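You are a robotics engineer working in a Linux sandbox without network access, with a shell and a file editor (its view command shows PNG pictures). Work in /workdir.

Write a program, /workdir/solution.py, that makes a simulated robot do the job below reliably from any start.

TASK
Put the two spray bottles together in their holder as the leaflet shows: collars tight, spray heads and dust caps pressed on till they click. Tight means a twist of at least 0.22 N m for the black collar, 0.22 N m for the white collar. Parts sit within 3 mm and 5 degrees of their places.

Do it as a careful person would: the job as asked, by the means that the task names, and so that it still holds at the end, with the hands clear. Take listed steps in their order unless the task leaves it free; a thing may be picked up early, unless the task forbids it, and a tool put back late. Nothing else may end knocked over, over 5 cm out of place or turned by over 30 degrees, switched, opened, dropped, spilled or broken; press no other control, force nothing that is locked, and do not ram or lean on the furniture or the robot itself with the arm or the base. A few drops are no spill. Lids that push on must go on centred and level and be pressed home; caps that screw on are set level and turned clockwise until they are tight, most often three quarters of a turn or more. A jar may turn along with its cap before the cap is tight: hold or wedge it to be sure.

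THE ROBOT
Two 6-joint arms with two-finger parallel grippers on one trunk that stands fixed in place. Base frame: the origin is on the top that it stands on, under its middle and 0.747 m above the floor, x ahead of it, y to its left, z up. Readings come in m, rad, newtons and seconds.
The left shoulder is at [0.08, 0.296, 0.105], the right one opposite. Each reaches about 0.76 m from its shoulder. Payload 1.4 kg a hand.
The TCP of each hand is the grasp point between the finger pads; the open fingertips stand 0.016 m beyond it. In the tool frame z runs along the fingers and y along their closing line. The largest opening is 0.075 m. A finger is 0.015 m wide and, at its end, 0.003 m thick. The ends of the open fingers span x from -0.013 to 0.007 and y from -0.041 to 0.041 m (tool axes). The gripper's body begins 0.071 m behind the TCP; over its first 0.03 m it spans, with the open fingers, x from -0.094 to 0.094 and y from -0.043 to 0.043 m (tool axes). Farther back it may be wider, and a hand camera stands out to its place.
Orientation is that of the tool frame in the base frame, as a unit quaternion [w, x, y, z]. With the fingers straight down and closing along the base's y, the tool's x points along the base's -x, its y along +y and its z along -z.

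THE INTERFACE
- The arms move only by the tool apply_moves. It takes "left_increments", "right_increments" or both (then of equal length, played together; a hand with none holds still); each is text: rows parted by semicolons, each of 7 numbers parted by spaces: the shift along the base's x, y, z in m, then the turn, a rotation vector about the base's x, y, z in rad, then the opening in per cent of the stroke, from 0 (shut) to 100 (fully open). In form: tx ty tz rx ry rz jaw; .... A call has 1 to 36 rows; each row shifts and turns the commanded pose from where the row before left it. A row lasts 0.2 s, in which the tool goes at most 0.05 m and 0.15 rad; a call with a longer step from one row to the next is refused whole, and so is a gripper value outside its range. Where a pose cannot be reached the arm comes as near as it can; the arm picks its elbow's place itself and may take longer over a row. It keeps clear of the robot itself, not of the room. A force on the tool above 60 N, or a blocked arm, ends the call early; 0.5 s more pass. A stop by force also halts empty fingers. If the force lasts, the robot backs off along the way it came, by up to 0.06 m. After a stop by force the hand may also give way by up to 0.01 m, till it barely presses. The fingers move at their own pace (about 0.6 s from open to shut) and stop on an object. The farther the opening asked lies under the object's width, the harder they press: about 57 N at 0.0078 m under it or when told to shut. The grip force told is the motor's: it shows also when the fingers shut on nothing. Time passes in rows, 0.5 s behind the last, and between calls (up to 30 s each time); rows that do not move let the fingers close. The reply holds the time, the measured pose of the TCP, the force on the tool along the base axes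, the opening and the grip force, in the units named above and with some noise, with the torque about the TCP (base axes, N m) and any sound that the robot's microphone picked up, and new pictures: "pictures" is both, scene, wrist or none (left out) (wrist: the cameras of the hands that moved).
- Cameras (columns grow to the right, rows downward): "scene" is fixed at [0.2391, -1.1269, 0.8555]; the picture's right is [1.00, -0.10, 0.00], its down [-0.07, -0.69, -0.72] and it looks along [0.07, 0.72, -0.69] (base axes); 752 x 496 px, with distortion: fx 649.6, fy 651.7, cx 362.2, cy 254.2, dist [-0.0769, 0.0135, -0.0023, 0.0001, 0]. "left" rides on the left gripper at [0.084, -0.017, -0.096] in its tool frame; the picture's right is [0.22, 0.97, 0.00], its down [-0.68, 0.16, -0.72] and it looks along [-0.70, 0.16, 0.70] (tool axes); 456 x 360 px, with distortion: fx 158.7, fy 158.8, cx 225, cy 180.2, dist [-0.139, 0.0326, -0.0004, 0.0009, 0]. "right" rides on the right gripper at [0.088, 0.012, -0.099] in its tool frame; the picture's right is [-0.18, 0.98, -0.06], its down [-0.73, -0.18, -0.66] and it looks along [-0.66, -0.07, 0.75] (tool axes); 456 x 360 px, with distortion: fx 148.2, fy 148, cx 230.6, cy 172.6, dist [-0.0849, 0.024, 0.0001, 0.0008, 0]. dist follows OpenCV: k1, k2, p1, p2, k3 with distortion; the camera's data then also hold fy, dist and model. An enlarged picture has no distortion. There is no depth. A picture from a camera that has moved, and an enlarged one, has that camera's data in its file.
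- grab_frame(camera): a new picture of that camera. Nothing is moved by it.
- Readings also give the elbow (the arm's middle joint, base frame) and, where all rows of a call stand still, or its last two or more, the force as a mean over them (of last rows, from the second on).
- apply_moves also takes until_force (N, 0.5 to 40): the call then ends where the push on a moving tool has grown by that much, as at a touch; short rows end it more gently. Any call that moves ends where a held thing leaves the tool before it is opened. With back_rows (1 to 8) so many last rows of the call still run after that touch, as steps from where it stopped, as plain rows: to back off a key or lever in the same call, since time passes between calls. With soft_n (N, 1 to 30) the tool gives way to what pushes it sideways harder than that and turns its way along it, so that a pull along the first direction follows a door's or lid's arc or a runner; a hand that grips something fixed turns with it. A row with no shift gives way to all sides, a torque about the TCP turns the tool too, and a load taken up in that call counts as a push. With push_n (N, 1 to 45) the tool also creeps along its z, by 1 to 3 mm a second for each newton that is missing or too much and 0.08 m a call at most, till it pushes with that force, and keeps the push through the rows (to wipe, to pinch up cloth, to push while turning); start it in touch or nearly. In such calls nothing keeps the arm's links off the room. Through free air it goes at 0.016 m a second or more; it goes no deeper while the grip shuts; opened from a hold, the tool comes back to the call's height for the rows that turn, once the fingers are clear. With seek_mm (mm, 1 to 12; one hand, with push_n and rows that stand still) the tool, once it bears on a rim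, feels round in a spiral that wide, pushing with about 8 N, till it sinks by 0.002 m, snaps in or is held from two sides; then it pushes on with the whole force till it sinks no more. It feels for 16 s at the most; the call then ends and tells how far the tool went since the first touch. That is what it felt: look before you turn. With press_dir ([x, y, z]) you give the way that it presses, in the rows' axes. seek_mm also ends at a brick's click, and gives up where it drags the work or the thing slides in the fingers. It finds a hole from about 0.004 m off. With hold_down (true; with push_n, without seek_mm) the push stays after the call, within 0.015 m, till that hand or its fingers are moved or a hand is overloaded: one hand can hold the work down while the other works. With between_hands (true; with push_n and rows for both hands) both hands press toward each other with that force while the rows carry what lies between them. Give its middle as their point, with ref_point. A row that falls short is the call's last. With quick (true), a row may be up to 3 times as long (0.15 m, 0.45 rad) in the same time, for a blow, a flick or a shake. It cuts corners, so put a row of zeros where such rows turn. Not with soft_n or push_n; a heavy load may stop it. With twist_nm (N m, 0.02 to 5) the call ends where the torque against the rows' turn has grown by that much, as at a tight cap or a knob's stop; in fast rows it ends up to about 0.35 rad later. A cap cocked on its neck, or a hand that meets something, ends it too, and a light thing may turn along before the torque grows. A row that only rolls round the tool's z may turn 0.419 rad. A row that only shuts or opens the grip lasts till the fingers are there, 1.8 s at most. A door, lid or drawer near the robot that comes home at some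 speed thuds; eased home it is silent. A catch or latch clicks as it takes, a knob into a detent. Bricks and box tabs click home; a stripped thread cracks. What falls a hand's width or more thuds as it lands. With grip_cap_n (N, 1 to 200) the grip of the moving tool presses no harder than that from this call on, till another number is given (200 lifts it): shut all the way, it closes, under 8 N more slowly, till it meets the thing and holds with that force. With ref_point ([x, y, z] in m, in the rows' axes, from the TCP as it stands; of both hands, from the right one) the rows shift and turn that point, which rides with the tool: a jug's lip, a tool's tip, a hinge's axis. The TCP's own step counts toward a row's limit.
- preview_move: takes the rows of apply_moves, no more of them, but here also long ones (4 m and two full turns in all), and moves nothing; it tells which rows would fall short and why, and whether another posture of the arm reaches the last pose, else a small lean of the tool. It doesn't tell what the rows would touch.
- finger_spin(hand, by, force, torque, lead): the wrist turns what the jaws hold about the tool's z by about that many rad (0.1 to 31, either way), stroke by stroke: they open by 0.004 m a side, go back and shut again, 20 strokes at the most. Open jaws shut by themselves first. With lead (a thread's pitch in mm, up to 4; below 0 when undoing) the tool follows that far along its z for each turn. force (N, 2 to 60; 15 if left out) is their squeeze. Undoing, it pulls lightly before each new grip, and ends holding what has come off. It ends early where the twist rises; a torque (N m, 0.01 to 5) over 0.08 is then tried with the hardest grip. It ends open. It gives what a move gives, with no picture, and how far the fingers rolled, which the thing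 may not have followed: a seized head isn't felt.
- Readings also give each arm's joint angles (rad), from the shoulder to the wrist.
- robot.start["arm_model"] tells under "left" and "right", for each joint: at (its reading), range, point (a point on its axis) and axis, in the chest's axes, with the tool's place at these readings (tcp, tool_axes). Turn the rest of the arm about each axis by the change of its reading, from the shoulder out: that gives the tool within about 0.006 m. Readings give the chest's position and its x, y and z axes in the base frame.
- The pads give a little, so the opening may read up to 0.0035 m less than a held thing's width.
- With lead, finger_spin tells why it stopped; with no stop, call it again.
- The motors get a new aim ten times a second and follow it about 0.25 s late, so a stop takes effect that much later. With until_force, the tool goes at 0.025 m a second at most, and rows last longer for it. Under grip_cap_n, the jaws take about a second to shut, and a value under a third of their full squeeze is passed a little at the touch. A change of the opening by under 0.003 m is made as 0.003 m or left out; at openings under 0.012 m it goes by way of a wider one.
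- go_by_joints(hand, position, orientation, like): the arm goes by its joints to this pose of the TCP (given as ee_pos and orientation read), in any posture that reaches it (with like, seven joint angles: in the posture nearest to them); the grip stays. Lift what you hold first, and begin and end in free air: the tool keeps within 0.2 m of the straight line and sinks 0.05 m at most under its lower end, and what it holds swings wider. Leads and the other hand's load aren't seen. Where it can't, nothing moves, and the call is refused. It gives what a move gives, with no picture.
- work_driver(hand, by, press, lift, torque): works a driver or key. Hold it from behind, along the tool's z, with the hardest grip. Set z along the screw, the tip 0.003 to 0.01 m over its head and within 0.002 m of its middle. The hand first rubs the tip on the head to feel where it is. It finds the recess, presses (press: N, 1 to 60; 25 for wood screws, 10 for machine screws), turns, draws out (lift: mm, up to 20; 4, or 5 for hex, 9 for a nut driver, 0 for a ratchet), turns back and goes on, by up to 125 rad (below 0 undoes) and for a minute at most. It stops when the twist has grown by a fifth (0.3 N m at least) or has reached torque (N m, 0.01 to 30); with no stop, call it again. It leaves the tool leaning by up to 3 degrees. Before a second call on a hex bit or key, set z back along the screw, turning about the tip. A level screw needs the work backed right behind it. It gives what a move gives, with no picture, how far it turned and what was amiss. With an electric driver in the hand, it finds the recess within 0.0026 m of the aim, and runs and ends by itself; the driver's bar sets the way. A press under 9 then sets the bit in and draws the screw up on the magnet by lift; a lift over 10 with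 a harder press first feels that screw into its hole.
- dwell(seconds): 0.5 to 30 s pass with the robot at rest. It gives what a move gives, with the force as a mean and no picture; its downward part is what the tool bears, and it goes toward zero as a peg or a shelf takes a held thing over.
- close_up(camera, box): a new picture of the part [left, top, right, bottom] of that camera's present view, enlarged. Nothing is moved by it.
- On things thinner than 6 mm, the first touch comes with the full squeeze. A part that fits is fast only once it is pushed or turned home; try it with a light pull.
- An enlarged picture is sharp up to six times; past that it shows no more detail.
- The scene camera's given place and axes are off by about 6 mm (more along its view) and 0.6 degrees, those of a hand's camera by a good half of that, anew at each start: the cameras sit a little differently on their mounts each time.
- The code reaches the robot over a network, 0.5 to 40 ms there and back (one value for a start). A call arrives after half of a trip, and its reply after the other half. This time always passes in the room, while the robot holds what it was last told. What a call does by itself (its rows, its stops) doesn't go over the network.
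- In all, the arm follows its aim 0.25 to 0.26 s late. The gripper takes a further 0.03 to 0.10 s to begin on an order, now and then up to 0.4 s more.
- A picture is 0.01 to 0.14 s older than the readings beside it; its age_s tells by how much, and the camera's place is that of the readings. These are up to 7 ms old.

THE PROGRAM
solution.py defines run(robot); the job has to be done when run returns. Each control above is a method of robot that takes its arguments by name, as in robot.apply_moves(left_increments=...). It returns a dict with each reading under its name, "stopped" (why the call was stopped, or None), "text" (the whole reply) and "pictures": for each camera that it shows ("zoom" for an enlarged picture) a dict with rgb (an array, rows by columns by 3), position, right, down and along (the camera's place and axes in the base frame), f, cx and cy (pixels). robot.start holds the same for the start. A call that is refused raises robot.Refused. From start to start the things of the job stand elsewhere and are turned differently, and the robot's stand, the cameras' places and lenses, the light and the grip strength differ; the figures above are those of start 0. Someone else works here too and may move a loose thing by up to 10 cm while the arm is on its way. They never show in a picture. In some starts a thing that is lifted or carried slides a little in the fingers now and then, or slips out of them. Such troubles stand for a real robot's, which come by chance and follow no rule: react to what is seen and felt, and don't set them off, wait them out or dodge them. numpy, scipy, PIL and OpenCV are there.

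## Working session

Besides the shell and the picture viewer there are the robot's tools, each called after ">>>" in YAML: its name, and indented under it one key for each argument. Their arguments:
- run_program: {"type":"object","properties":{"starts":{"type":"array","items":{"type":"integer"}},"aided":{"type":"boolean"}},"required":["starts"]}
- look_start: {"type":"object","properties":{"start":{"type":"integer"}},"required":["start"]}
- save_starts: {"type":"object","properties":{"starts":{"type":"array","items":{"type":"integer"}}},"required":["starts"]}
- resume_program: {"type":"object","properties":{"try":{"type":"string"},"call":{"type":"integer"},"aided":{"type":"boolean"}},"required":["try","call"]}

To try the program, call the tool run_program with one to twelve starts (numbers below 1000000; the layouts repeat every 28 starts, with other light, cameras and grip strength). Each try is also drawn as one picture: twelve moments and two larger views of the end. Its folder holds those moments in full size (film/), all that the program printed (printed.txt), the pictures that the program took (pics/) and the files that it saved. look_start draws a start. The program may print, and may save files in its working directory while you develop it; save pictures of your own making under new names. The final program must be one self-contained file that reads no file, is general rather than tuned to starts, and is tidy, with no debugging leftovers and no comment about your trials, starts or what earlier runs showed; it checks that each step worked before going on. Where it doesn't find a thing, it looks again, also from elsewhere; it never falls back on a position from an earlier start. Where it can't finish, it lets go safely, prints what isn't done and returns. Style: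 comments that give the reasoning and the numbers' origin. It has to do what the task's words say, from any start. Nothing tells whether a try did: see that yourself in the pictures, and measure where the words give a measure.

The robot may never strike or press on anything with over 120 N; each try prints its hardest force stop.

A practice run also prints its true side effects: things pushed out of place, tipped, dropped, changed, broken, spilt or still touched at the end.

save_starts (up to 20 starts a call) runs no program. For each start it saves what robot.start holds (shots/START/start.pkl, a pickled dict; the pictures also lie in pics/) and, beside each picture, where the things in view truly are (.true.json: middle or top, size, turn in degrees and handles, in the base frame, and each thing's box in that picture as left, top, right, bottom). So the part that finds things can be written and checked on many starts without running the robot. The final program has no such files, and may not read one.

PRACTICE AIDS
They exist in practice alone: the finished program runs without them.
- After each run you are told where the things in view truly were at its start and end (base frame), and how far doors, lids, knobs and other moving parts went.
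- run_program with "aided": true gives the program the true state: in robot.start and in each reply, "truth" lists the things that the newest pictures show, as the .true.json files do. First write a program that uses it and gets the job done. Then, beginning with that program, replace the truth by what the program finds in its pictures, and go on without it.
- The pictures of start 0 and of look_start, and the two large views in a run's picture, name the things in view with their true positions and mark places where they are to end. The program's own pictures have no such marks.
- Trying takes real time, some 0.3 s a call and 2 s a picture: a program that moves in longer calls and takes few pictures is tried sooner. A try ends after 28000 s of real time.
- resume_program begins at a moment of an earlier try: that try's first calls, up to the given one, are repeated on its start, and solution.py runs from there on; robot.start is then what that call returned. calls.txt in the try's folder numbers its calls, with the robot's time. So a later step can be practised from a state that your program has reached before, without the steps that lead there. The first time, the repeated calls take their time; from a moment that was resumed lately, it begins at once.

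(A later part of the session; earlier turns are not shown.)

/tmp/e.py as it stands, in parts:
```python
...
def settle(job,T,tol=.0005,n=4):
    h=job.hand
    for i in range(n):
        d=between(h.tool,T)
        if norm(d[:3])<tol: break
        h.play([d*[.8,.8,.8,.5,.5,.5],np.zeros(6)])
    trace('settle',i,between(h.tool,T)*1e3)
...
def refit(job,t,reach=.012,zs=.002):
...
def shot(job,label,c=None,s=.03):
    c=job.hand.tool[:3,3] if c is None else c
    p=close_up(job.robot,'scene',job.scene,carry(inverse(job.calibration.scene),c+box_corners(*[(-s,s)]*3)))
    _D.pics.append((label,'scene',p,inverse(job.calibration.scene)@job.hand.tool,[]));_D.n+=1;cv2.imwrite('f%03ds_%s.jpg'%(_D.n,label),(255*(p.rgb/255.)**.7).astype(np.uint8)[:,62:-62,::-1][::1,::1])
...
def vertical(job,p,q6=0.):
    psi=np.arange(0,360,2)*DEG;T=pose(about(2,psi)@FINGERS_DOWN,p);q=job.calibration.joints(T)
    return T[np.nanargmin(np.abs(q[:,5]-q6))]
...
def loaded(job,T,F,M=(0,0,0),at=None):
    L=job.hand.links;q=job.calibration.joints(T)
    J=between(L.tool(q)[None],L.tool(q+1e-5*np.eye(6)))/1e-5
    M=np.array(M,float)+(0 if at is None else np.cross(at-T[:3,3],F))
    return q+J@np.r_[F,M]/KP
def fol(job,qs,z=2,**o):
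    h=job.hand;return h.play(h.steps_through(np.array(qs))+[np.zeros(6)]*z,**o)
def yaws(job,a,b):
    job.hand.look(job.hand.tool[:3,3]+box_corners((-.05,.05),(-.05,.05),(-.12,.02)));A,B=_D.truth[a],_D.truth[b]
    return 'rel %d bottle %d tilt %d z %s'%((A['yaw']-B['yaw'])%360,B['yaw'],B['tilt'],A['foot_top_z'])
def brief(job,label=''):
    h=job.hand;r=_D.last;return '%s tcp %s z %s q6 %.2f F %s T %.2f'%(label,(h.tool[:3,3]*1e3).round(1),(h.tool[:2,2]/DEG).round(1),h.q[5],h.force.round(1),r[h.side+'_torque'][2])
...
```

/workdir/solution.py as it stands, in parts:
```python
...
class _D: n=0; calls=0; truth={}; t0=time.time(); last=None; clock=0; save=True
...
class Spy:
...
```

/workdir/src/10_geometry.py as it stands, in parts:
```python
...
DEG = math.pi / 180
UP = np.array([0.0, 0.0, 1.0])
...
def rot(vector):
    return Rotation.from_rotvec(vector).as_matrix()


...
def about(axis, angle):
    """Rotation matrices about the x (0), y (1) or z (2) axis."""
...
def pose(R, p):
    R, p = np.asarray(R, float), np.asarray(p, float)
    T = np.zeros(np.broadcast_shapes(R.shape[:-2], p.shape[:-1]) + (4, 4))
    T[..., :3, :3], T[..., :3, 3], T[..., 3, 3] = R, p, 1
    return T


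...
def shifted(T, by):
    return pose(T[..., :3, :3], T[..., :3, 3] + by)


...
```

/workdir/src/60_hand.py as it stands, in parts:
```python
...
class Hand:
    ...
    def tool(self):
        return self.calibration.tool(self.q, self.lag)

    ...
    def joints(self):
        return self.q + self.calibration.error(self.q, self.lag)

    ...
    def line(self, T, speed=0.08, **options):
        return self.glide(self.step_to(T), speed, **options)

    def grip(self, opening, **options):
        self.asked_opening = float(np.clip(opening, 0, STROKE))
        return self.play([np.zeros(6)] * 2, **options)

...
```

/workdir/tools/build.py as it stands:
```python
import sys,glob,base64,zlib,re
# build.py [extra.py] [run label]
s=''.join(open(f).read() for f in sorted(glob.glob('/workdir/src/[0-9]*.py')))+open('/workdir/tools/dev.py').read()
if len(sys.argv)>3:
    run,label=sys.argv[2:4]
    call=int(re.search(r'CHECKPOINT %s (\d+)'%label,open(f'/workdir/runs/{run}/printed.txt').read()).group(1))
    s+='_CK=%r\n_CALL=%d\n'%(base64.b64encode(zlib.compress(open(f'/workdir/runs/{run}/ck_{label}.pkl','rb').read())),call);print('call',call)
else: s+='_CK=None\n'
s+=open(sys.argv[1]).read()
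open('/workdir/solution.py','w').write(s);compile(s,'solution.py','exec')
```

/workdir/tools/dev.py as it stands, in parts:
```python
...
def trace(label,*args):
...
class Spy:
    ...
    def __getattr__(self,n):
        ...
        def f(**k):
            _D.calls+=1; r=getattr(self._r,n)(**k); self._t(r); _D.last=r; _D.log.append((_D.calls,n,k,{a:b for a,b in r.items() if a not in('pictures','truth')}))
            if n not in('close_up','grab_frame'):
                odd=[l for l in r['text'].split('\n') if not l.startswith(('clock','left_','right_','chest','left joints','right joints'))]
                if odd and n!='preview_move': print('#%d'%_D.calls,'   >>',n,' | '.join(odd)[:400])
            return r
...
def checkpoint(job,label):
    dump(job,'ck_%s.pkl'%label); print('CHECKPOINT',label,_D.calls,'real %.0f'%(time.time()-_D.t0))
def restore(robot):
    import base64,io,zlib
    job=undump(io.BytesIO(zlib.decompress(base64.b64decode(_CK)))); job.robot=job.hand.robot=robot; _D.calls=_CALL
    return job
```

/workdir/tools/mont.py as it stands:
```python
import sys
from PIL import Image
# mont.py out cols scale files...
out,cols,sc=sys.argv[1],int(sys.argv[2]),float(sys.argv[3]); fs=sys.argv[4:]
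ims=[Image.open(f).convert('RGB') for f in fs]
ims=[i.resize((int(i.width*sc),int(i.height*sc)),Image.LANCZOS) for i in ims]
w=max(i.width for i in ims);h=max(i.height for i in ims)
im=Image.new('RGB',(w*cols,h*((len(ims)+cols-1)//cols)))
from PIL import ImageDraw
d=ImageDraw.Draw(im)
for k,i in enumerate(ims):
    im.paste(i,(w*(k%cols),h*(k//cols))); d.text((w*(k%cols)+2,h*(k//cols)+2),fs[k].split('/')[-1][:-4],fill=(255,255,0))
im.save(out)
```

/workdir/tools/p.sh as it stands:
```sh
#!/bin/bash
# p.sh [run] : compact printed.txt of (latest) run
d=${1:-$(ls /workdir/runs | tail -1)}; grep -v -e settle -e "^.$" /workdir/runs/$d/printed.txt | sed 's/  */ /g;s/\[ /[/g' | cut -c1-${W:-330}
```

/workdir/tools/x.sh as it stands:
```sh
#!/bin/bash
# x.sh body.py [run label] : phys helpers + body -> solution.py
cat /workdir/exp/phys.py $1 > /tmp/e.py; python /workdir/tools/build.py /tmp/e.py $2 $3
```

>>> resume_program:
  try: "012_start8"
  call: 347
  aided: true

```text
start 8: the program ran to its end; ended at 591 s after 220 calls; force stops 0; side effects: none; picture: runs/013_start8/film.png
truly, at the start (base frame, m): amber glass bottle middle [0.29, -0.251, 0.036], turned 67.0 degrees; black spray pump middle [0.544, -0.414, 0.051], turned 13.0 degrees; blue glass bottle middle [0.431, -0.306, 0.036], turned 78.0 degrees; white spray pump middle [0.499, -0.378, 0.051], turned 38.0 degrees; black collar middle [0.238, -0.326, 0.001], turned 161.0 degrees; black spray head middle [0.255, -0.428, -0.002], turned -52.0 degrees; grey dust cap middle [0.479, -0.213, 0.003], turned -29.0 degrees; white collar middle [0.434, -0.438, 0.001], turned 13.0 degrees; white spray head middle [0.382, -0.544, -0.002], turned 159.0 degrees; clear dust cap middle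 [0.399, -0.492, 0.003], turned -132.0 degrees; pump rack middle [0.521, -0.396, 0.035], turned -39.0 degrees; leaflet middle [0.495, -0.061, 0.123], turned -31.0 degrees
truly, at the end (base frame, m): amber glass bottle middle [0.329, -0.339, 0.044], turned 48.0 degrees; black spray pump middle [0.329, -0.339, 0.061], turned 13.0 degrees; blue glass bottle middle [0.38, -0.38, 0.044], turned 137.0 degrees; white spray pump middle [0.38, -0.38, 0.06], turned 63.0 degrees; black collar middle [0.329, -0.339, 0.096], turned -140.0 degrees; black spray head middle [0.255, -0.428, -0.002], turned -52.0 degrees; grey dust cap middle [0.479, -0.213, 0.003], turned -29.0 degrees; white collar middle [0.38, -0.38, 0.089], turned 0.0 degrees; white spray head middle [0.382, -0.544, -0.002], turned 159.0 degrees; clear dust cap middle [0.399, -0.492, 0.003], turned -132.0 degrees; pump rack middle [0.521, -0.396, 0.035], turned -39.0 degrees; leaflet middle [0.495, -0.061, 0.123], turned -31.0 degrees
4] z [-1.7  1.3] q6 -1.06 F [-2.1  0.6 46.2] T 0.16 rel 224 bottle 155 tilt 0 z [0.079, 0.099]
#560  tcp [ 393.1 -373.7   96.5] z [-1.6  1.1] q6 -0.97 F [-2.4  0.3 45.7] T 0.17 rel 223 bottle 150 tilt 0 z [0.079, 0.099]
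#562  tcp [ 393.1 -374.    96.5] z [-1.7  1. ] q6 -0.88 F [-1.5  1.1 46.9] T 0.17 rel 222 bottle 145 tilt 0 z [0.079, 0.099]
#564  tcp [ 393.  -374.2   96.4] z [-1.6  1.1] q6 -0.78 F [-2.   1.7 46.9] T 0.16 rel 223 bottle 139 tilt 0 z [0.079, 0.099]
CHECKPOINT spun 567 real 362
```

```bash
cd /workdir && tools/p.sh
```

```text
#356 ] T 0.03 rel 123 bottle 105 tilt 1 z [0.081, 0.102]
#358 ] T 0.00 rel 112 bottle 105 tilt 1 z [0.081, 0.102]
#360 ] T 0.04 rel 101 bottle 104 tilt 0 z [0.081, 0.102]
#362 ] T 0.02 rel 90 bottle 104 tilt 0 z [0.081, 0.102]
#364 ] T 0.07 rel 78 bottle 104 tilt 0 z [0.081, 0.101]
#366 ] T 0.02 rel 66 bottle 104 tilt 0 z [0.081, 0.101]
#368 ] T 0.01 rel 55 bottle 104 tilt 0 z [0.081, 0.101]
#370 ] T 0.04 rel 44 bottle 104 tilt 0 z [0.081, 0.101]
#381 ] T 0.01 rel 32 bottle 104 tilt 1 z [0.081, 0.101]
#383 ] T 0.00 rel 21 bottle 104 tilt 1 z [0.08, 0.101]
#385 ] T 0.03 rel 9 bottle 104 tilt 0 z [0.08, 0.101]
#387 ] T 0.01 rel 358 bottle 104 tilt 1 z [0.08, 0.101]
#389 ] T 0.02 rel 346 bottle 104 tilt 1 z [0.08, 0.101]
#391 ] T 0.02 rel 335 bottle 104 tilt 0 z [0.08, 0.101]
#393 ] T 0.03 rel 323 bottle 104 tilt 0 z [0.08, 0.101]
#395 T -0.01 rel 312 bottle 104 tilt 0 z [0.08, 0.1]
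#406 ] T 0.00 rel 301 bottle 104 tilt 0 z [0.08, 0.1]
#408 ] T 0.07 rel 290 bottle 104 tilt 0 z [0.08, 0.1]
#410 ] T 0.02 rel 278 bottle 104 tilt 0 z [0.08, 0.1]
#412 T -0.01 rel 267 bottle 104 tilt 0 z [0.08, 0.1]
#414 ] T 0.05 rel 255 bottle 104 tilt 0 z [0.079, 0.1]
#416 ] T 0.01 rel 244 bottle 104 tilt 0 z [0.079, 0.1]
#418 ] T 0.00 rel 232 bottle 104 tilt 0 z [0.079, 0.1]
#420 ] T 0.05 rel 225 bottle 100 tilt 0 z [0.079, 0.1]
#431 ] T 0.05 rel 226 bottle 88 tilt 1 z [0.079, 0.1]
#433 ] T 0.08 rel 225 bottle 77 tilt 1 z [0.079, 0.1]
#435 ] T 0.03 rel 226 bottle 65 tilt 1 z [0.079, 0.1]
#437 ] T 0.05 rel 225 bottle 54 tilt 1 z [0.079, 0.1]
#439 ] T 0.05 rel 225 bottle 43 tilt 0 z [0.079, 0.1]
#441 ] T 0.06 rel 226 bottle 31 tilt 0 z [0.079, 0.1]
#443 ] T 0.03 rel 225 bottle 20 tilt 0 z [0.079, 0.1]
#445 ] T 0.05 rel 226 bottle 8 tilt 0 z [0.079, 0.1]
#456 ] T 0.06 rel 225 bottle -3 tilt 1 z [0.079, 0.1]
#458 ] T 0.06 rel 225 bottle -14 tilt 1 z [0.079, 0.1]
#460 ] T 0.05 rel 225 bottle -26 tilt 1 z [0.079, 0.1]
#462 ] T 0.07 rel 225 bottle -37 tilt 0 z [0.079, 0.1]
#464 ] T 0.03 rel 226 bottle -49 tilt 0 z [0.079, 0.1]
#466 ] T 0.04 rel 225 bottle -60 tilt 1 z [0.079, 0.1]
#468 ] T 0.02 rel 225 bottle -71 tilt 0 z [0.079, 0.1]
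#470 ] T 0.04 rel 225 bottle -83 tilt 0 z [0.079, 0.1]
CHECKPOINT snug 472 real 242
#480 tcp [395.3 -376.6 106.7] z [-0. 0.4] q6 -1.14 F [-1.8 0.8 11.2] T 0.07 rel 225 bottle -88 tilt 1 z [0.079, 0.1]
#482 tcp [395.1 -376.6 106.7] z [-0.1 0.2] q6 -1.04 F [-1.5 1.7 11.4] T 0.05 rel 224 bottle -93 tilt 1 z [0.079, 0.1]
#484 tcp [395. -376.5 106.4] z [-0. 0.1] q6 -0.95 F [-0.2 1.7 12.8] T 0.06 rel 225 bottle -99 tilt 1 z [0.079, 0.1]
#486 tcp [395.2 -376.8 106.5] z [-0.1 0.2] q6 -0.86 F [-0.1 2. 12.4] T 0.04 rel 225 bottle -105 tilt 1 z [0.079, 0.1]
#488 tcp [394.9 -376.4 106.4] z [0. -0.] q6 -0.77 F [-1.5 1.4 10.4] T 0.04 rel 225 bottle -111 tilt 1 z [0.079, 0.1]
#499 tcp [395.1 -375.2 104. ] z [-0.2 0.8] q6 -1.14 F [-1.4 1.9 20.4] T 0.07 rel 225 bottle -116 tilt 1 z [0.079, 0.1]
#501 tcp [394.8 -375.1 103.9] z [-0.2 0.4] q6 -1.05 F [-1.4 1.1 21.1] T 0.05 rel 225 bottle -122 tilt 0 z [0.079, 0.1]
#503 tcp [394.8 -375.1 104. ] z [-0.3 0.6] q6 -0.95 F [-1.4 0.9 20.1] T 0.06 rel 225 bottle -128 tilt 0 z [0.079, 0.1]
#505 tcp [394.8 -375.7 104. ] z [-0.3 0.6] q6 -0.87 F [-1.1 2.1 19.9] T 0.06 rel 224 bottle -133 tilt 0 z [0.079, 0.1]
#507 tcp [395.2 -375.4 104. ] z [-0.3 0.4] q6 -0.77 F [-0.6 1.5 19.6] T 0.06 rel 225 bottle -139 tilt 0 z [0.079, 0.1]
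#518 tcp [392.9 -374.6 97.9] z [-1.4 0.9] q6 -1.15 F [-1.2 0.5 27. ] T 0.10 rel 224 bottle -144 tilt 0 z [0.079, 0.1]
#520 tcp [392.9 -375.2 98. ] z [-1.6 1.1] q6 -1.05 F [-2.1 1.1 27.3] T 0.14 rel 225 bottle -150 tilt 1 z [0.079, 0.1]
#522 tcp [393.7 -375.1 98.5] z [-1.5 1. ] q6 -0.96 F [-2.6 0.9 27.3] T 0.11 rel 224 bottle -155 tilt 0 z [0.079, 0.1]
#524 tcp [393.7 -375.4 98.5] z [-1.3 1. ] q6 -0.87 F [-2. 1.6 27.6] T 0.08 rel 224 bottle -161 tilt 0 z [0.079, 0.1]
#526 tcp [393.8 -375.4 98.5] z [-1.3 0.9] q6 -0.77 F [-1.5 1.7 27.7] T 0.12 rel 224 bottle -167 tilt 0 z [0.079, 0.1]
#537 tcp [392.4 -374.9 98.2] z [-2. 1.1] q6 -1.15 F [-2.2 -0.3 36.2] T 0.15 rel 224 bottle -172 tilt 0 z [0.079, 0.1]
#539 tcp [392.2 -374.9 98.1] z [-1.7 0.8] q6 -1.05 F [-0.6 0. 36.9] T 0.12 rel 223 bottle -177 tilt 0 z [0.079, 0.099]
#541 tcp [392.3 -375. 98.1] z [-1.8 0.8] q6 -0.96 F [-1.6 0.9 36.5] T 0.13 rel 224 bottle 177 tilt 0 z [0.079, 0.099]
#543 tcp [392.3 -375. 98.1] z [-1.8 0.7] q6 -0.87 F [-1.9 0.6 36.7] T 0.11 rel 223 bottle 172 tilt 0 z [0.079, 0.099]
#545 tcp [391.9 -375.2 98.1] z [-1.7 0.7] q6 -0.78 F [-0.4 0.4 36.7] T 0.07 rel 223 bottle 166 tilt 0 z [0.079, 0.099]
#556 tcp [392.3 -374.1 96.4] z [-1.7 1.5] q6 -1.15 F [-1. 0.4 46.9] T 0.15 rel 223 bottle 161 tilt 0 z [0.079, 0.099]
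#558 tcp [393.3 -373.9 96.4] z [-1.7 1.3] q6 -1.06 F [-2.1 0.6 46.2] T 0.16 rel 224 bottle 155 tilt 0 z [0.079, 0.099]
#560 tcp [393.1 -373.7 96.5] z [-1.6 1.1] q6 -0.97 F [-2.4 0.3 45.7] T 0.17 rel 223 bottle 150 tilt 0 z [0.079, 0.099]
#562 tcp [393.1 -374. 96.5] z [-1.7 1. ] q6 -0.88 F [-1.5 1.1 46.9] T 0.17 rel 222 bottle 145 tilt 0 z [0.079, 0.099]
#564 tcp [393. -374.2 96.4] z [-1.6 1.1] q6 -0.78 F [-2. 1.7 46.9] T 0.16 rel 223 bottle 139 tilt 0 z [0.079, 0.099]
CHECKPOINT spun 567 real 362
 
```

```bash
cd /workdir
cat > exp/e7.py <<'E'
def run(robot):
    robot=Spy(robot);job=restore(robot);h=job.hand;s=job.calibration.scale;P=job.P
    n,b='white collar','blue glass bottle';t=P[n];t.pose[2,3]-=.007;refit(job,t,.004,.002)
    T=vertical(job,np.r_[t.pose[:2,3],.104],-1.0);foot=np.r_[T[:2,3],.015]
    for N in (4,8,12,16):
        h.line(T,.04);settle(job,T)
        h.grip(0,grip_cap_n=200)
        y=T[:3,1]
        def at(a,f):
            R=rot(np.cross(UP,y)*3*DEG*min(f/2,1));W=pose(R,foot-R@foot)@pose(about(2,-a)@T[:3,:3],T[:3,3])
            return loaded(job,W,y*f-UP*8*min(1,f/2))
        fol(job,[at(0,f) for f in np.linspace(0,N,8)]);trace(brief(job,'N%d'%N),yaws(job,n,b))
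        for k in range(1,7):
            r=fol(job,[at(.03*k,N)]);trace(brief(job),yaws(job,n,b),_D.truth[n]['yaw'],'%.3f'%(h.links.joints(h.aim)[5]-h.q[5]))
        fol(job,[at(.18,f) for f in np.linspace(N,0,6)]);h.grip(.045)
    h.line(shifted(h.tool,UP*.04));trace(yaws(job,n,b))
    checkpoint(job,'spun');print(' '*2000)
E
tools/x.sh exp/e7.py 013_start8 spun
```

```text
call 567
```

>>> resume_program:
  try: "013_start8"
  call: 567
  aided: true

```text
start 8: the program ran to its end; ended at 664 s after 88 calls; force stops 0; side effects: the hand isn't clear of mist soap pump; picture: runs/014_start8/film.png
truly, at the start (base frame, m): amber glass bottle middle [0.29, -0.251, 0.036], turned 67.0 degrees; black spray pump middle [0.544, -0.414, 0.051], turned 13.0 degrees; blue glass bottle middle [0.431, -0.306, 0.036], turned 78.0 degrees; white spray pump middle [0.499, -0.378, 0.051], turned 38.0 degrees; black collar middle [0.238, -0.326, 0.001], turned 161.0 degrees; black spray head middle [0.255, -0.428, -0.002], turned -52.0 degrees; grey dust cap middle [0.479, -0.213, 0.003], turned -29.0 degrees; white collar middle [0.434, -0.438, 0.001], turned 13.0 degrees; white spray head middle [0.382, -0.544, -0.002], turned 159.0 degrees; clear dust cap middle [0.399, -0.492, 0.003], turned -132.0 degrees; pump rack middle [0.521, -0.396, 0.035], turned -39.0 degrees; leaflet middle [0.495, -0.061, 0.123], turned -31.0 degrees
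truly, at the end (base frame, m): amber glass bottle middle [0.329, -0.339, 0.044], turned 48.0 degrees; black spray pump middle [0.329, -0.339, 0.061], turned 13.0 degrees; blue glass bottle middle [0.38, -0.379, 0.044], turned 102.0 degrees; white spray pump middle [0.38, -0.379, 0.06], turned 27.0 degrees; black collar middle [0.329, -0.339, 0.096], turned -140.0 degrees; black spray head middle [0.255, -0.428, -0.002], turned -52.0 degrees; grey dust cap middle [0.479, -0.213, 0.003], turned -29.0 degrees; white collar middle [0.38, -0.379, 0.089], turned -37.0 degrees; white spray head middle [0.382, -0.544, -0.002], turned 159.0 degrees; clear dust cap middle [0.399, -0.492, 0.003], turned -132.0 degrees; pump rack middle [0.521, -0.396, 0.035], turned -39.0 degrees; leaflet middle [0.495, -0.061, 0.123], turned -31.0 degrees
.073
#647  tcp [ 384.8 -366.8  104.4] z [ 1.8 -0.7] q6 -0.89 F [ 7.8 -5.8  9.8] T 0.04 rel 222 bottle 105 tilt 4 z [0.079, 0.102] -33.000 0.079
#649  tcp [ 384.7 -366.5  104.4] z [ 1.7 -0.9] q6 -0.86 F [ 7.5 -6.2  9.4] T 0.09 rel 222 bottle 103 tilt 4 z [0.079, 0.102] -35.000 0.075
#651  tcp [ 384.6 -366.3  104.5] z [ 2.  -0.9] q6 -0.83 F [ 7.9 -6.   9.3] T 0.03 rel 221 bottle 102 tilt 4 z [0.079, 0.102] -37.000 0.075
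#655 rel 221 bottle 102 tilt 0 z [0.079, 0.099]
CHECKPOINT spun 655 real 302
```

```bash
cd /workdir && tools/p.sh
```

```text
#568 see white collar [f1 s0.51 sh0.81 su0.3] [-0.52 0.82 0.37 -0.14 0.47 0. ] [394.54 -376.6 86.31]
#576 N4 tcp [387.8 -372. 104.4] z [1.5 -0.7] q6 -1.00 F [2.4 -1.6 9.8] T 0.06 rel 223 bottle 138 tilt 2 z [0.079, 0.101]
#578 tcp [387.9 -371.8 104.5] z [1.4 -0.8] q6 -0.99 F [1.5 -1.5 9.9] T 0.03 rel 223 bottle 137 tilt 2 z [0.079, 0.101] 0.000 0.039
#580 tcp [388. -371.2 104.5] z [1.3 -0.9] q6 -0.96 F [2.3 -1.9 9.4] T 0.01 rel 223 bottle 135 tilt 2 z [0.079, 0.101] -2.000 0.035
#582 tcp [387.8 -370.8 104.5] z [1.5 -1. ] q6 -0.93 F [2.6 -1.5 9.9] T 0.05 rel 222 bottle 134 tilt 2 z [0.079, 0.101] -4.000 0.038
#584 tcp [387.7 -370.7 104.6] z [1.4 -1.1] q6 -0.90 F [1.7 -1.8 9.7] T 0.01 rel 223 bottle 132 tilt 2 z [0.079, 0.101] -5.000 0.035
#586 tcp [387.6 -370.8 104.5] z [1.4 -1.3] q6 -0.87 F [1.3 -1.5 9.2] T 0.01 rel 223 bottle 130 tilt 2 z [0.079, 0.101] -7.000 0.034
#588 tcp [387.8 -370.6 104.6] z [1.4 -1.3] q6 -0.85 F [2.8 -2.3 10.1] T 0.02 rel 223 bottle 129 tilt 2 z [0.079, 0.101] -8.000 0.035
#598 N8 tcp [386.9 -370.7 105.6] z [1.5 -0.2] q6 -1.00 F [5.7 -2.7 10.3] T 0.05 rel 223 bottle 128 tilt 2 z [0.079, 0.101]
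#600 tcp [387. -370.5 105.6] z [1.5 -0.4] q6 -0.99 F [3.8 -2.4 9.8] T 0.09 rel 222 bottle 128 tilt 2 z [0.079, 0.101] -10.000 0.058
#602 tcp [387.1 -370.1 105.6] z [1.5 -0.7] q6 -0.96 F [4.1 -3.3 10. ] T 0.06 rel 223 bottle 126 tilt 2 z [0.079, 0.101] -11.000 0.055
#604 tcp [387.1 -369.3 105.7] z [1.8 -0.7] q6 -0.94 F [4.8 -3.3 10. ] T 0.13 rel 222 bottle 125 tilt 2 z [0.079, 0.101] -13.000 0.060
#606 tcp [387.3 -369. 105.7] z [1.8 -0.8] q6 -0.91 F [4.4 -3.3 9.2] T 0.09 rel 222 bottle 124 tilt 3 z [0.079, 0.101] -14.000 0.063
#608 tcp [387.3 -369. 105.8] z [1.8 -0.8] q6 -0.88 F [4.4 -3.2 8.9] T 0.08 rel 222 bottle 122 tilt 3 z [0.079, 0.101] -16.000 0.059
#610 tcp [387.8 -369.1 105.8] z [1.7 -0.8] q6 -0.85 F [3.5 -2.8 9. ] T 0.09 rel 222 bottle 120 tilt 3 z [0.079, 0.101] -18.000 0.052
#617 N12 tcp [386.1 -370.4 103.1] z [1.1 -0.2] q6 -1.00 F [7.8 -6.1 8.8] T 0.05 rel 222 bottle 119 tilt 2 z [0.079, 0.101]
#619 tcp [386.2 -369.8 103.2] z [1.1 -0.6] q6 -0.98 F [5.6 -5.6 7.5] T 0.04 rel 221 bottle 118 tilt 3 z [0.079, 0.101] -21.000 0.064
#621 tcp [386.2 -369.1 103.1] z [1.2 -0.7] q6 -0.96 F [7.2 -6. 9.3] T 0.11 rel 221 bottle 117 tilt 3 z [0.079, 0.101] -22.000 0.074
#623 tcp [386.2 -368.4 103.3] z [1.3 -1. ] q6 -0.92 F [6. -5.2 7.8] T 0.07 rel 221 bottle 115 tilt 3 z [0.079, 0.101] -24.000 0.064
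#625 tcp [386.3 -368.4 103.3] z [1.1 -0.9] q6 -0.90 F [5.8 -5.3 8.2] T 0.06 rel 221 bottle 113 tilt 3 z [0.079, 0.101] -26.000 0.066
#627 tcp [385.9 -368.4 103.6] z [1.2 -1.1] q6 -0.87 F [5.9 -5.4 8.2] T 0.04 rel 222 bottle 111 tilt 3 z [0.079, 0.101] -27.000 0.064
#629 tcp [386.3 -368.6 103.5] z [0.9 -1. ] q6 -0.84 F [6. -4.7 9. ] T 0.05 rel 222 bottle 109 tilt 3 z [0.079, 0.101] -29.000 0.065
#638 >> apply_moves right hand out of reach, approached as far as the arm can: row 8 (row 8: joint 4 at its end (1 is at the shoulder); short by 0.007 m and 0.035 rad)
#639 N16 tcp [384.5 -368.7 103.8] z [1.2 -0.1] q6 -0.99 F [9.8 -6.7 10. ] T 0.01 rel 221 bottle 111 tilt 3 z [0.079, 0.101]
#641 tcp [385.2 -368.6 104.4] z [1.6 -0.3] q6 -0.97 F [8.6 -6.3 9.7] T 0.05 rel 222 bottle 109 tilt 3 z [0.079, 0.101] -29.000 0.075
#643 tcp [384.9 -368.4 104.4] z [1.6 -0.6] q6 -0.95 F [8.6 -6.6 10.4] T 0.01 rel 222 bottle 108 tilt 4 z [0.079, 0.101] -30.000 0.080
#645 tcp [384.7 -367.8 104.4] z [1.7 -0.8] q6 -0.91 F [8.3 -6.6 9.7] T 0.00 rel 222 bottle 106 tilt 4 z [0.079, 0.102] -32.000 0.073
#647 tcp [384.8 -366.8 104.4] z [1.8 -0.7] q6 -0.89 F [7.8 -5.8 9.8] T 0.04 rel 222 bottle 105 tilt 4 z [0.079, 0.102] -33.000 0.079
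#649 tcp [384.7 -366.5 104.4] z [1.7 -0.9] q6 -0.86 F [7.5 -6.2 9.4] T 0.09 rel 222 bottle 103 tilt 4 z [0.079, 0.102] -35.000 0.075
#651 tcp [384.6 -366.3 104.5] z [2. -0.9] q6 -0.83 F [7.9 -6. 9.3] T 0.03 rel 221 bottle 102 tilt 4 z [0.079, 0.102] -37.000 0.075
#655 rel 221 bottle 102 tilt 0 z [0.079, 0.099]
CHECKPOINT spun 655 real 302
 
```

```bash
cd /workdir && cat > exp/e8.py <<'E'
def run(robot):
    robot=Spy(robot);job=restore(robot);h=job.hand;s=job.calibration.scale;P=job.P
    n,b='white collar','blue glass bottle';t=P[n];t.pose[2,3]-=.007;refit(job,t,.004,.002)
    T=vertical(job,np.r_[t.pose[:2,3],.104],0.0);foot=np.r_[T[:2,3],.015]
    def mom():
        M=np.array(_D.last['right_torque']);return 'Mtcp %.2f Mfoot %.2f'%(M@T[:3,0],(M+np.cross(h.tool[:3,3]-foot,h.force))@T[:3,0])
    for N,tilt in ((4,4),(4,7),(8,7),(8,10),(12,10)):
        h.line(T,.04);settle(job,T)
        h.grip(0,grip_cap_n=200)
        y=-T[:3,1]
        def at(a,f):
            R=rot(np.cross(UP,y)*tilt*DEG*f/N);W=pose(R,foot-R@foot)@pose(about(2,-a)@T[:3,:3],T[:3,3])
            return loaded(job,W,y*f-UP*6*min(1,f))
        fol(job,[at(0,f) for f in np.linspace(0,N,10)]);trace(brief(job,'N%d tilt %d'%(N,tilt)),yaws(job,n,b),mom(),_D.truth[b]['centre']);shot(job,'w',foot+UP*.04,.06)
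        for k in range(1,5):
            r=fol(job,[at(.04*k,N)]);trace(brief(job),yaws(job,n,b),mom(),'%.3f'%(h.links.joints(h.aim)[5]-h.q[5]))
        fol(job,[at(.16,f) for f in np.linspace(N,0,8)]);h.grip(.045)
    h.line(shifted(h.tool,UP*.04));trace(yaws(job,n,b))
    checkpoint(job,'spun');print(' '*2000)
E
tools/x.sh exp/e8.py 013_start8 spun
```

```text
call 567
```

>>> resume_program:
  try: "013_start8"
  call: 567
  aided: true

```text
start 8: the program crashed; ended at 602 s after 9 calls; force stops 0; side effects: mist soap collar is still touched; picture: runs/015_start8/film.png
truly, at the start (base frame, m): amber glass bottle middle [0.29, -0.251, 0.036], turned 67.0 degrees; black spray pump middle [0.544, -0.414, 0.051], turned 13.0 degrees; blue glass bottle middle [0.431, -0.306, 0.036], turned 78.0 degrees; white spray pump middle [0.499, -0.378, 0.051], turned 38.0 degrees; black collar middle [0.238, -0.326, 0.001], turned 161.0 degrees; black spray head middle [0.255, -0.428, -0.002], turned -52.0 degrees; grey dust cap middle [0.479, -0.213, 0.003], turned -29.0 degrees; white collar middle [0.434, -0.438, 0.001], turned 13.0 degrees; white spray head middle [0.382, -0.544, -0.002], turned 159.0 degrees; clear dust cap middle [0.399, -0.492, 0.003], turned -132.0 degrees; pump rack middle [0.521, -0.396, 0.035], turned -39.0 degrees; leaflet middle [0.495, -0.061, 0.123], turned -31.0 degrees
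truly, at the end (base frame, m): amber glass bottle middle [0.329, -0.339, 0.044], turned 48.0 degrees; black spray pump middle [0.329, -0.339, 0.061], turned 13.0 degrees; blue glass bottle middle [0.38, -0.382, 0.045], turned 138.0 degrees; white spray pump middle [0.38, -0.383, 0.062], turned 64.0 degrees; black collar middle [0.329, -0.339, 0.096], turned -140.0 degrees; black spray head middle [0.255, -0.428, -0.002], turned -52.0 degrees; grey dust cap middle [0.479, -0.213, 0.003], turned -29.0 degrees; white collar middle [0.379, -0.385, 0.09], turned 0.0 degrees; white spray head middle [0.382, -0.544, -0.002], turned 159.0 degrees; clear dust cap middle [0.399, -0.492, 0.003], turned -132.0 degrees; pump rack middle [0.521, -0.396, 0.035], turned -39.0 degrees; leaflet middle [0.495, -0.061, 0.123], turned -31.0 degrees
#568 see white collar [f1 s0.51 sh0.81 su0.2] [-0.52  0.82  0.37 -0.06  0.48  0.  ] [ 394.54 -376.6    86.31]
#573 settle 3 [-0.35 -0.73 -0.32  1.27 -0.88  0.67]
Traceback (most recent call last):
  File "solution.py", line 1236, in run
    fol(job,[at(0,f) for f in np.linspace(0,N,10)]);trace(brief(job,'N%d tilt %d'%(N,tilt)),yaws(job,n,b),mom(),_D.truth[b]['centre']);shot(job,'w',foot+UP*.04,.06)
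                                                                                                          ~~~^^
  File "solution.py", line 1228, in mom
    M=np.array(_D.last['right_torque']);return 'Mtcp %.2f Mfoot %.2f'%(M@T[:3,0],(M+np.cross(h.tool[:3,3]-foot,h.force))@T[:3,0])
               ~~~~~~~^^^^^^^^^^^^^^^^
KeyError: 'right_torque'
```

```bash
cd /workdir && tools/p.sh; cd runs/$(ls runs|tail -1); python ../../tools/mont.py /tmp/m.png 3 0.6 $(ls f*s_w.jpg | sed -n '1p;3p;5p')
```

```text
#568 see white collar [f1 s0.51 sh0.81 su0.2] [-0.52 0.82 0.37 -0.06 0.48 0. ] [394.54 -376.6 86.31]
Traceback (most recent call last):
 File "solution.py", line 1236, in run
 fol(job,[at(0,f) for f in np.linspace(0,N,10)]);trace(brief(job,'N%d tilt %d'%(N,tilt)),yaws(job,n,b),mom(),_D.truth[b]['centre']);shot(job,'w',foot+UP*.04,.06)
 ~~~^^
 File "solution.py", line 1228, in mom
 M=np.array(_D.last['right_torque']);return 'Mtcp %.2f Mfoot %.2f'%(M@T[:3,0],(M+np.cross(h.tool[:3,3]-foot,h.force))@T[:3,0])
 ~~~~~~~^^^^^^^^^^^^^^^^
KeyError: 'right_torque'ls: cannot access 'f*s_w.jpg': No such file or directory
Traceback (most recent call last):
  File "/workdir/runs/015_start8/../../tools/mont.py", line 7, in <module>
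    w=max(i.width for i in ims);h=max(i.height for i in ims)
ValueError: max() iterable argument is empty
```

View /tmp/m.png

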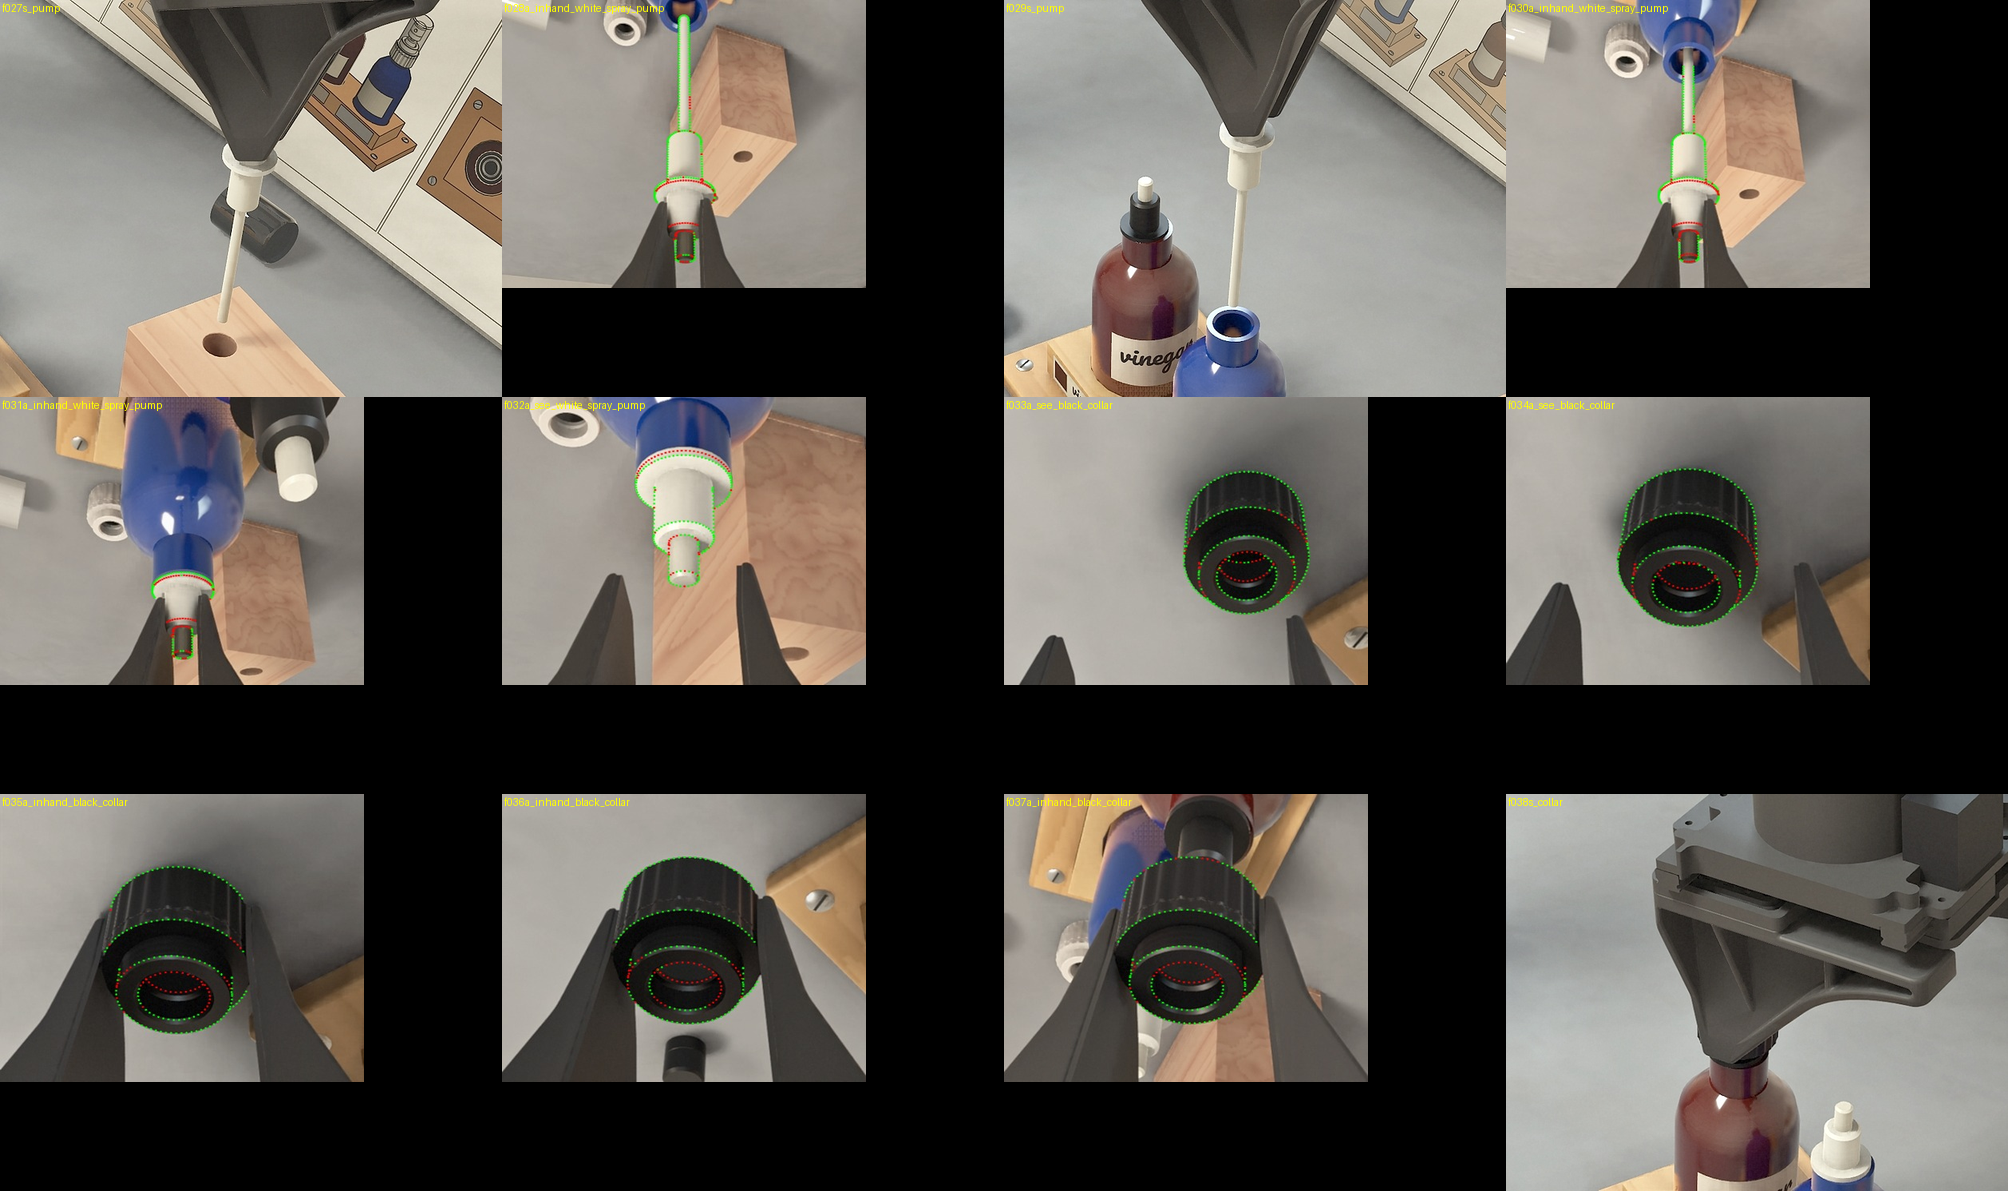

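```bash
cd /workdir && sed -i "s/self._t(r); _D.last=r;/self._t(r); _D.last=r if 'right_torque' in r else _D.last;/" tools/dev.py && tools/x.sh exp/e8.py 013_start8 spun; rm /tmp/m.png
```

```text
call 567
```

>>> resume_program:
  try: "013_start8"
  call: 567
  aided: true

```text
start 8: the program ran to its end; ended at 679 s after 98 calls; force stops 0; side effects: the hand isn't clear of mist soap pump; picture: runs/016_start8/film.png
truly, at the start (base frame, m): amber glass bottle middle [0.29, -0.251, 0.036], turned 67.0 degrees; black spray pump middle [0.544, -0.414, 0.051], turned 13.0 degrees; blue glass bottle middle [0.431, -0.306, 0.036], turned 78.0 degrees; white spray pump middle [0.499, -0.378, 0.051], turned 38.0 degrees; black collar middle [0.238, -0.326, 0.001], turned 161.0 degrees; black spray head middle [0.255, -0.428, -0.002], turned -52.0 degrees; grey dust cap middle [0.479, -0.213, 0.003], turned -29.0 degrees; white collar middle [0.434, -0.438, 0.001], turned 13.0 degrees; white spray head middle [0.382, -0.544, -0.002], turned 159.0 degrees; clear dust cap middle [0.399, -0.492, 0.003], turned -132.0 degrees; pump rack middle [0.521, -0.396, 0.035], turned -39.0 degrees; leaflet middle [0.495, -0.061, 0.123], turned -31.0 degrees
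truly, at the end (base frame, m): amber glass bottle middle [0.329, -0.339, 0.044], turned 48.0 degrees; black spray pump middle [0.329, -0.339, 0.061], turned 13.0 degrees; blue glass bottle middle [0.381, -0.379, 0.044], turned 94.0 degrees; white spray pump middle [0.381, -0.379, 0.06], turned 20.0 degrees; black collar middle [0.329, -0.339, 0.096], turned -140.0 degrees; black spray head middle [0.255, -0.428, -0.002], turned -52.0 degrees; grey dust cap middle [0.479, -0.213, 0.003], turned -29.0 degrees; white collar middle [0.381, -0.379, 0.089], turned -44.0 degrees; white spray head middle [0.382, -0.544, -0.002], turned 159.0 degrees; clear dust cap middle [0.399, -0.492, 0.003], turned -132.0 degrees; pump rack middle [0.521, -0.396, 0.035], turned -39.0 degrees; leaflet middle [0.495, -0.061, 0.123], turned -31.0 degrees
5] z [ 2.2 10.4] q6 -0.12 F [0.9 7.9 6.7] T 0.03 rel 223 bottle 98 tilt 12 z [0.078, 0.105] Mtcp -0.64 Mfoot 0.22 -0.022
#659  tcp [ 389.2 -398.1  104.5] z [ 2.2 10.4] q6 -0.09 F [2.5 7.8 7.7] T 0.07 rel 222 bottle 98 tilt 12 z [0.078, 0.105] Mtcp -0.67 Mfoot 0.23 -0.011
#661  tcp [ 389.1 -397.9  104.4] z [ 2.2 10.5] q6 -0.06 F [3.  8.4 8.4] T 0.09 rel 221 bottle 96 tilt 12 z [0.077, 0.105] Mtcp -0.67 Mfoot 0.31 -0.009
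#665 rel 222 bottle 94 tilt 0 z [0.079, 0.099]
CHECKPOINT spun 665 real 107
```

```bash
cd /workdir && tools/p.sh; cd runs/$(ls runs|tail -1); python ../../tools/mont.py /tmp/m.png 3 0.6 $(ls f*s_w.jpg | sed -n '1p;3p;5p')
```

```text
#568 see white collar [f1 s0.51 sh0.81 su0.2] [-0.53 0.82 0.37 -0.04 0.47 0. ] [394.53 -376.6 86.31]
#576 N4 tilt 4 tcp [393.3 -384.9 106. ] z [1.1 3.5] q6 -0.09 F [1.8 3.7 11. ] T -0.05 rel 223 bottle 138 tilt 4 z [0.079, 0.102] Mtcp -0.08 Mfoot 0.37 [0.38, -0.382, 0.045]
#579 tcp [392.7 -385.4 105.7] z [1.3 3.9] q6 -0.07 F [1.5 3.7 7.8] T 0.01 rel 222 bottle 137 tilt 4 z [0.079, 0.102] Mtcp -0.12 Mfoot 0.30 -0.000
#581 tcp [392.9 -385.8 105.7] z [1.1 4.1] q6 -0.03 F [0.3 3.1 6.2] T 0.02 rel 223 bottle 134 tilt 5 z [0.079, 0.102] Mtcp -0.18 Mfoot 0.16 0.002
#583 tcp [393. -386. 105.7] z [1.1 4. ] q6 0.00 F [0.9 2.8 5.1] T -0.01 rel 223 bottle 132 tilt 4 z [0.079, 0.102] Mtcp -0.23 Mfoot 0.08 0.004
#585 tcp [393. -386.1 105.6] z [1.2 3.9] q6 0.04 F [1.2 2.3 7.8] T 0.00 rel 223 bottle 130 tilt 4 z [0.079, 0.102] Mtcp -0.13 Mfoot 0.17 0.005
#595 N4 tilt 7 tcp [391.7 -390.1 103.5] z [1. 6.6] q6 -0.12 F [-0.1 4.2 6.1] T -0.02 rel 222 bottle 129 tilt 7 z [0.079, 0.103] Mtcp -0.17 Mfoot 0.27 [0.38, -0.385, 0.046]
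#598 tcp [391.2 -390.8 103.6] z [1.4 7.2] q6 -0.11 F [1.4 3.1 8.7] T 0.00 rel 222 bottle 128 tilt 8 z [0.079, 0.103] Mtcp -0.15 Mfoot 0.27 0.008
#600 tcp [391.1 -390.6 103.6] z [1.5 7.1] q6 -0.07 F [0.6 3.2 7. ] T 0.07 rel 222 bottle 126 tilt 8 z [0.079, 0.103] Mtcp -0.20 Mfoot 0.19 0.009
#602 tcp [391. -390.5 103.5] z [1.4 7.1] q6 -0.04 F [0.7 3. 7.3] T 0.05 rel 222 bottle 124 tilt 8 z [0.079, 0.103] Mtcp -0.19 Mfoot 0.18 0.009
#604 tcp [391.1 -390.2 103.6] z [1.3 7. ] q6 -0.00 F [-0.2 3.6 6. ] T 0.04 rel 223 bottle 121 tilt 8 z [0.079, 0.103] Mtcp -0.14 Mfoot 0.25 0.007
#614 N8 tilt 7 tcp [391. -391.2 105.2] z [1.5 7.1] q6 -0.14 F [2.1 7.2 8. ] T 0.00 rel 223 bottle 120 tilt 8 z [0.079, 0.103] Mtcp -0.43 Mfoot 0.37 [0.379, -0.384, 0.046]
#617 tcp [390.9 -391.3 105.1] z [1.6 7.3] q6 -0.12 F [2.5 5.2 8.5] T 0.04 rel 222 bottle 119 tilt 8 z [0.079, 0.103] Mtcp -0.41 Mfoot 0.23 -0.005
#619 tcp [390.6 -391.7 105.3] z [1.8 7.6] q6 -0.08 F [1.6 5.5 7.3] T 0.00 rel 222 bottle 117 tilt 9 z [0.079, 0.103] Mtcp -0.43 Mfoot 0.20 -0.002
#621 tcp [390.3 -392. 105.3] z [1.8 7.6] q6 -0.05 F [2.4 6.4 6.6] T 0.05 rel 222 bottle 115 tilt 9 z [0.079, 0.104] Mtcp -0.47 Mfoot 0.25 -0.000
#623 tcp [390.4 -391.8 105.2] z [1.7 7.5] q6 -0.01 F [1.1 5.5 5.4] T 0.02 rel 222 bottle 112 tilt 9 z [0.079, 0.104] Mtcp -0.43 Mfoot 0.16 -0.003
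#633 N8 tilt 10 tcp [390.6 -394.9 105.7] z [2.3 9.5] q6 -0.16 F [0.9 7. 8.6] T -0.06 rel 222 bottle 111 tilt 11 z [0.078, 0.104] Mtcp -0.43 Mfoot 0.38 [0.379, -0.385, 0.046]
#636 tcp [390.2 -395.6 105.7] z [2.6 10.1] q6 -0.15 F [0.8 5.7 6.3] T -0.03 rel 222 bottle 110 tilt 11 z [0.078, 0.105] Mtcp -0.46 Mfoot 0.18 -0.009
#638 tcp [390.2 -395.8 105.5] z [2.4 10.1] q6 -0.12 F [1.4 4.8 7.6] T -0.01 rel 222 bottle 108 tilt 11 z [0.078, 0.105] Mtcp -0.44 Mfoot 0.16 -0.006
#640 tcp [390.2 -395.8 105.5] z [2.4 10.1] q6 -0.08 F [0.4 5.2 7. ] T 0.00 rel 222 bottle 106 tilt 11 z [0.078, 0.105] Mtcp -0.39 Mfoot 0.21 -0.008
#642 tcp [390.2 -396.4 105.5] z [2.5 10.1] q6 -0.04 F [-0.1 5.2 7.7] T -0.01 rel 222 bottle 103 tilt 11 z [0.078, 0.105] Mtcp -0.44 Mfoot 0.18 -0.009
#652 N12 tilt 10 tcp [389.7 -396.6 104.8] z [1.9 9.8] q6 -0.16 F [1. 10.1 5.2] T -0.05 rel 223 bottle 102 tilt 11 z [0.078, 0.105] Mtcp -0.68 Mfoot 0.33 [0.379, -0.386, 0.047]
#655 tcp [389.2 -398.1 104.6] z [2.1 10.5] q6 -0.14 F [1.5 8.9 6.3] T -0.06 rel 223 bottle 100 tilt 12 z [0.078, 0.105] Mtcp -0.69 Mfoot 0.26 -0.029
#657 tcp [389.4 -398.1 104.5] z [2.2 10.4] q6 -0.12 F [0.9 7.9 6.7] T 0.03 rel 223 bottle 98 tilt 12 z [0.078, 0.105] Mtcp -0.64 Mfoot 0.22 -0.022
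#659 tcp [389.2 -398.1 104.5] z [2.2 10.4] q6 -0.09 F [2.5 7.8 7.7] T 0.07 rel 222 bottle 98 tilt 12 z [0.078, 0.105] Mtcp -0.67 Mfoot 0.23 -0.011
#661 tcp [389.1 -397.9 104.4] z [2.2 10.5] q6 -0.06 F [3. 8.4 8.4] T 0.09 rel 221 bottle 96 tilt 12 z [0.077, 0.105] Mtcp -0.67 Mfoot 0.31 -0.009
#665 rel 222 bottle 94 tilt 0 z [0.079, 0.099]
CHECKPOINT spun 665 real 107
 
```

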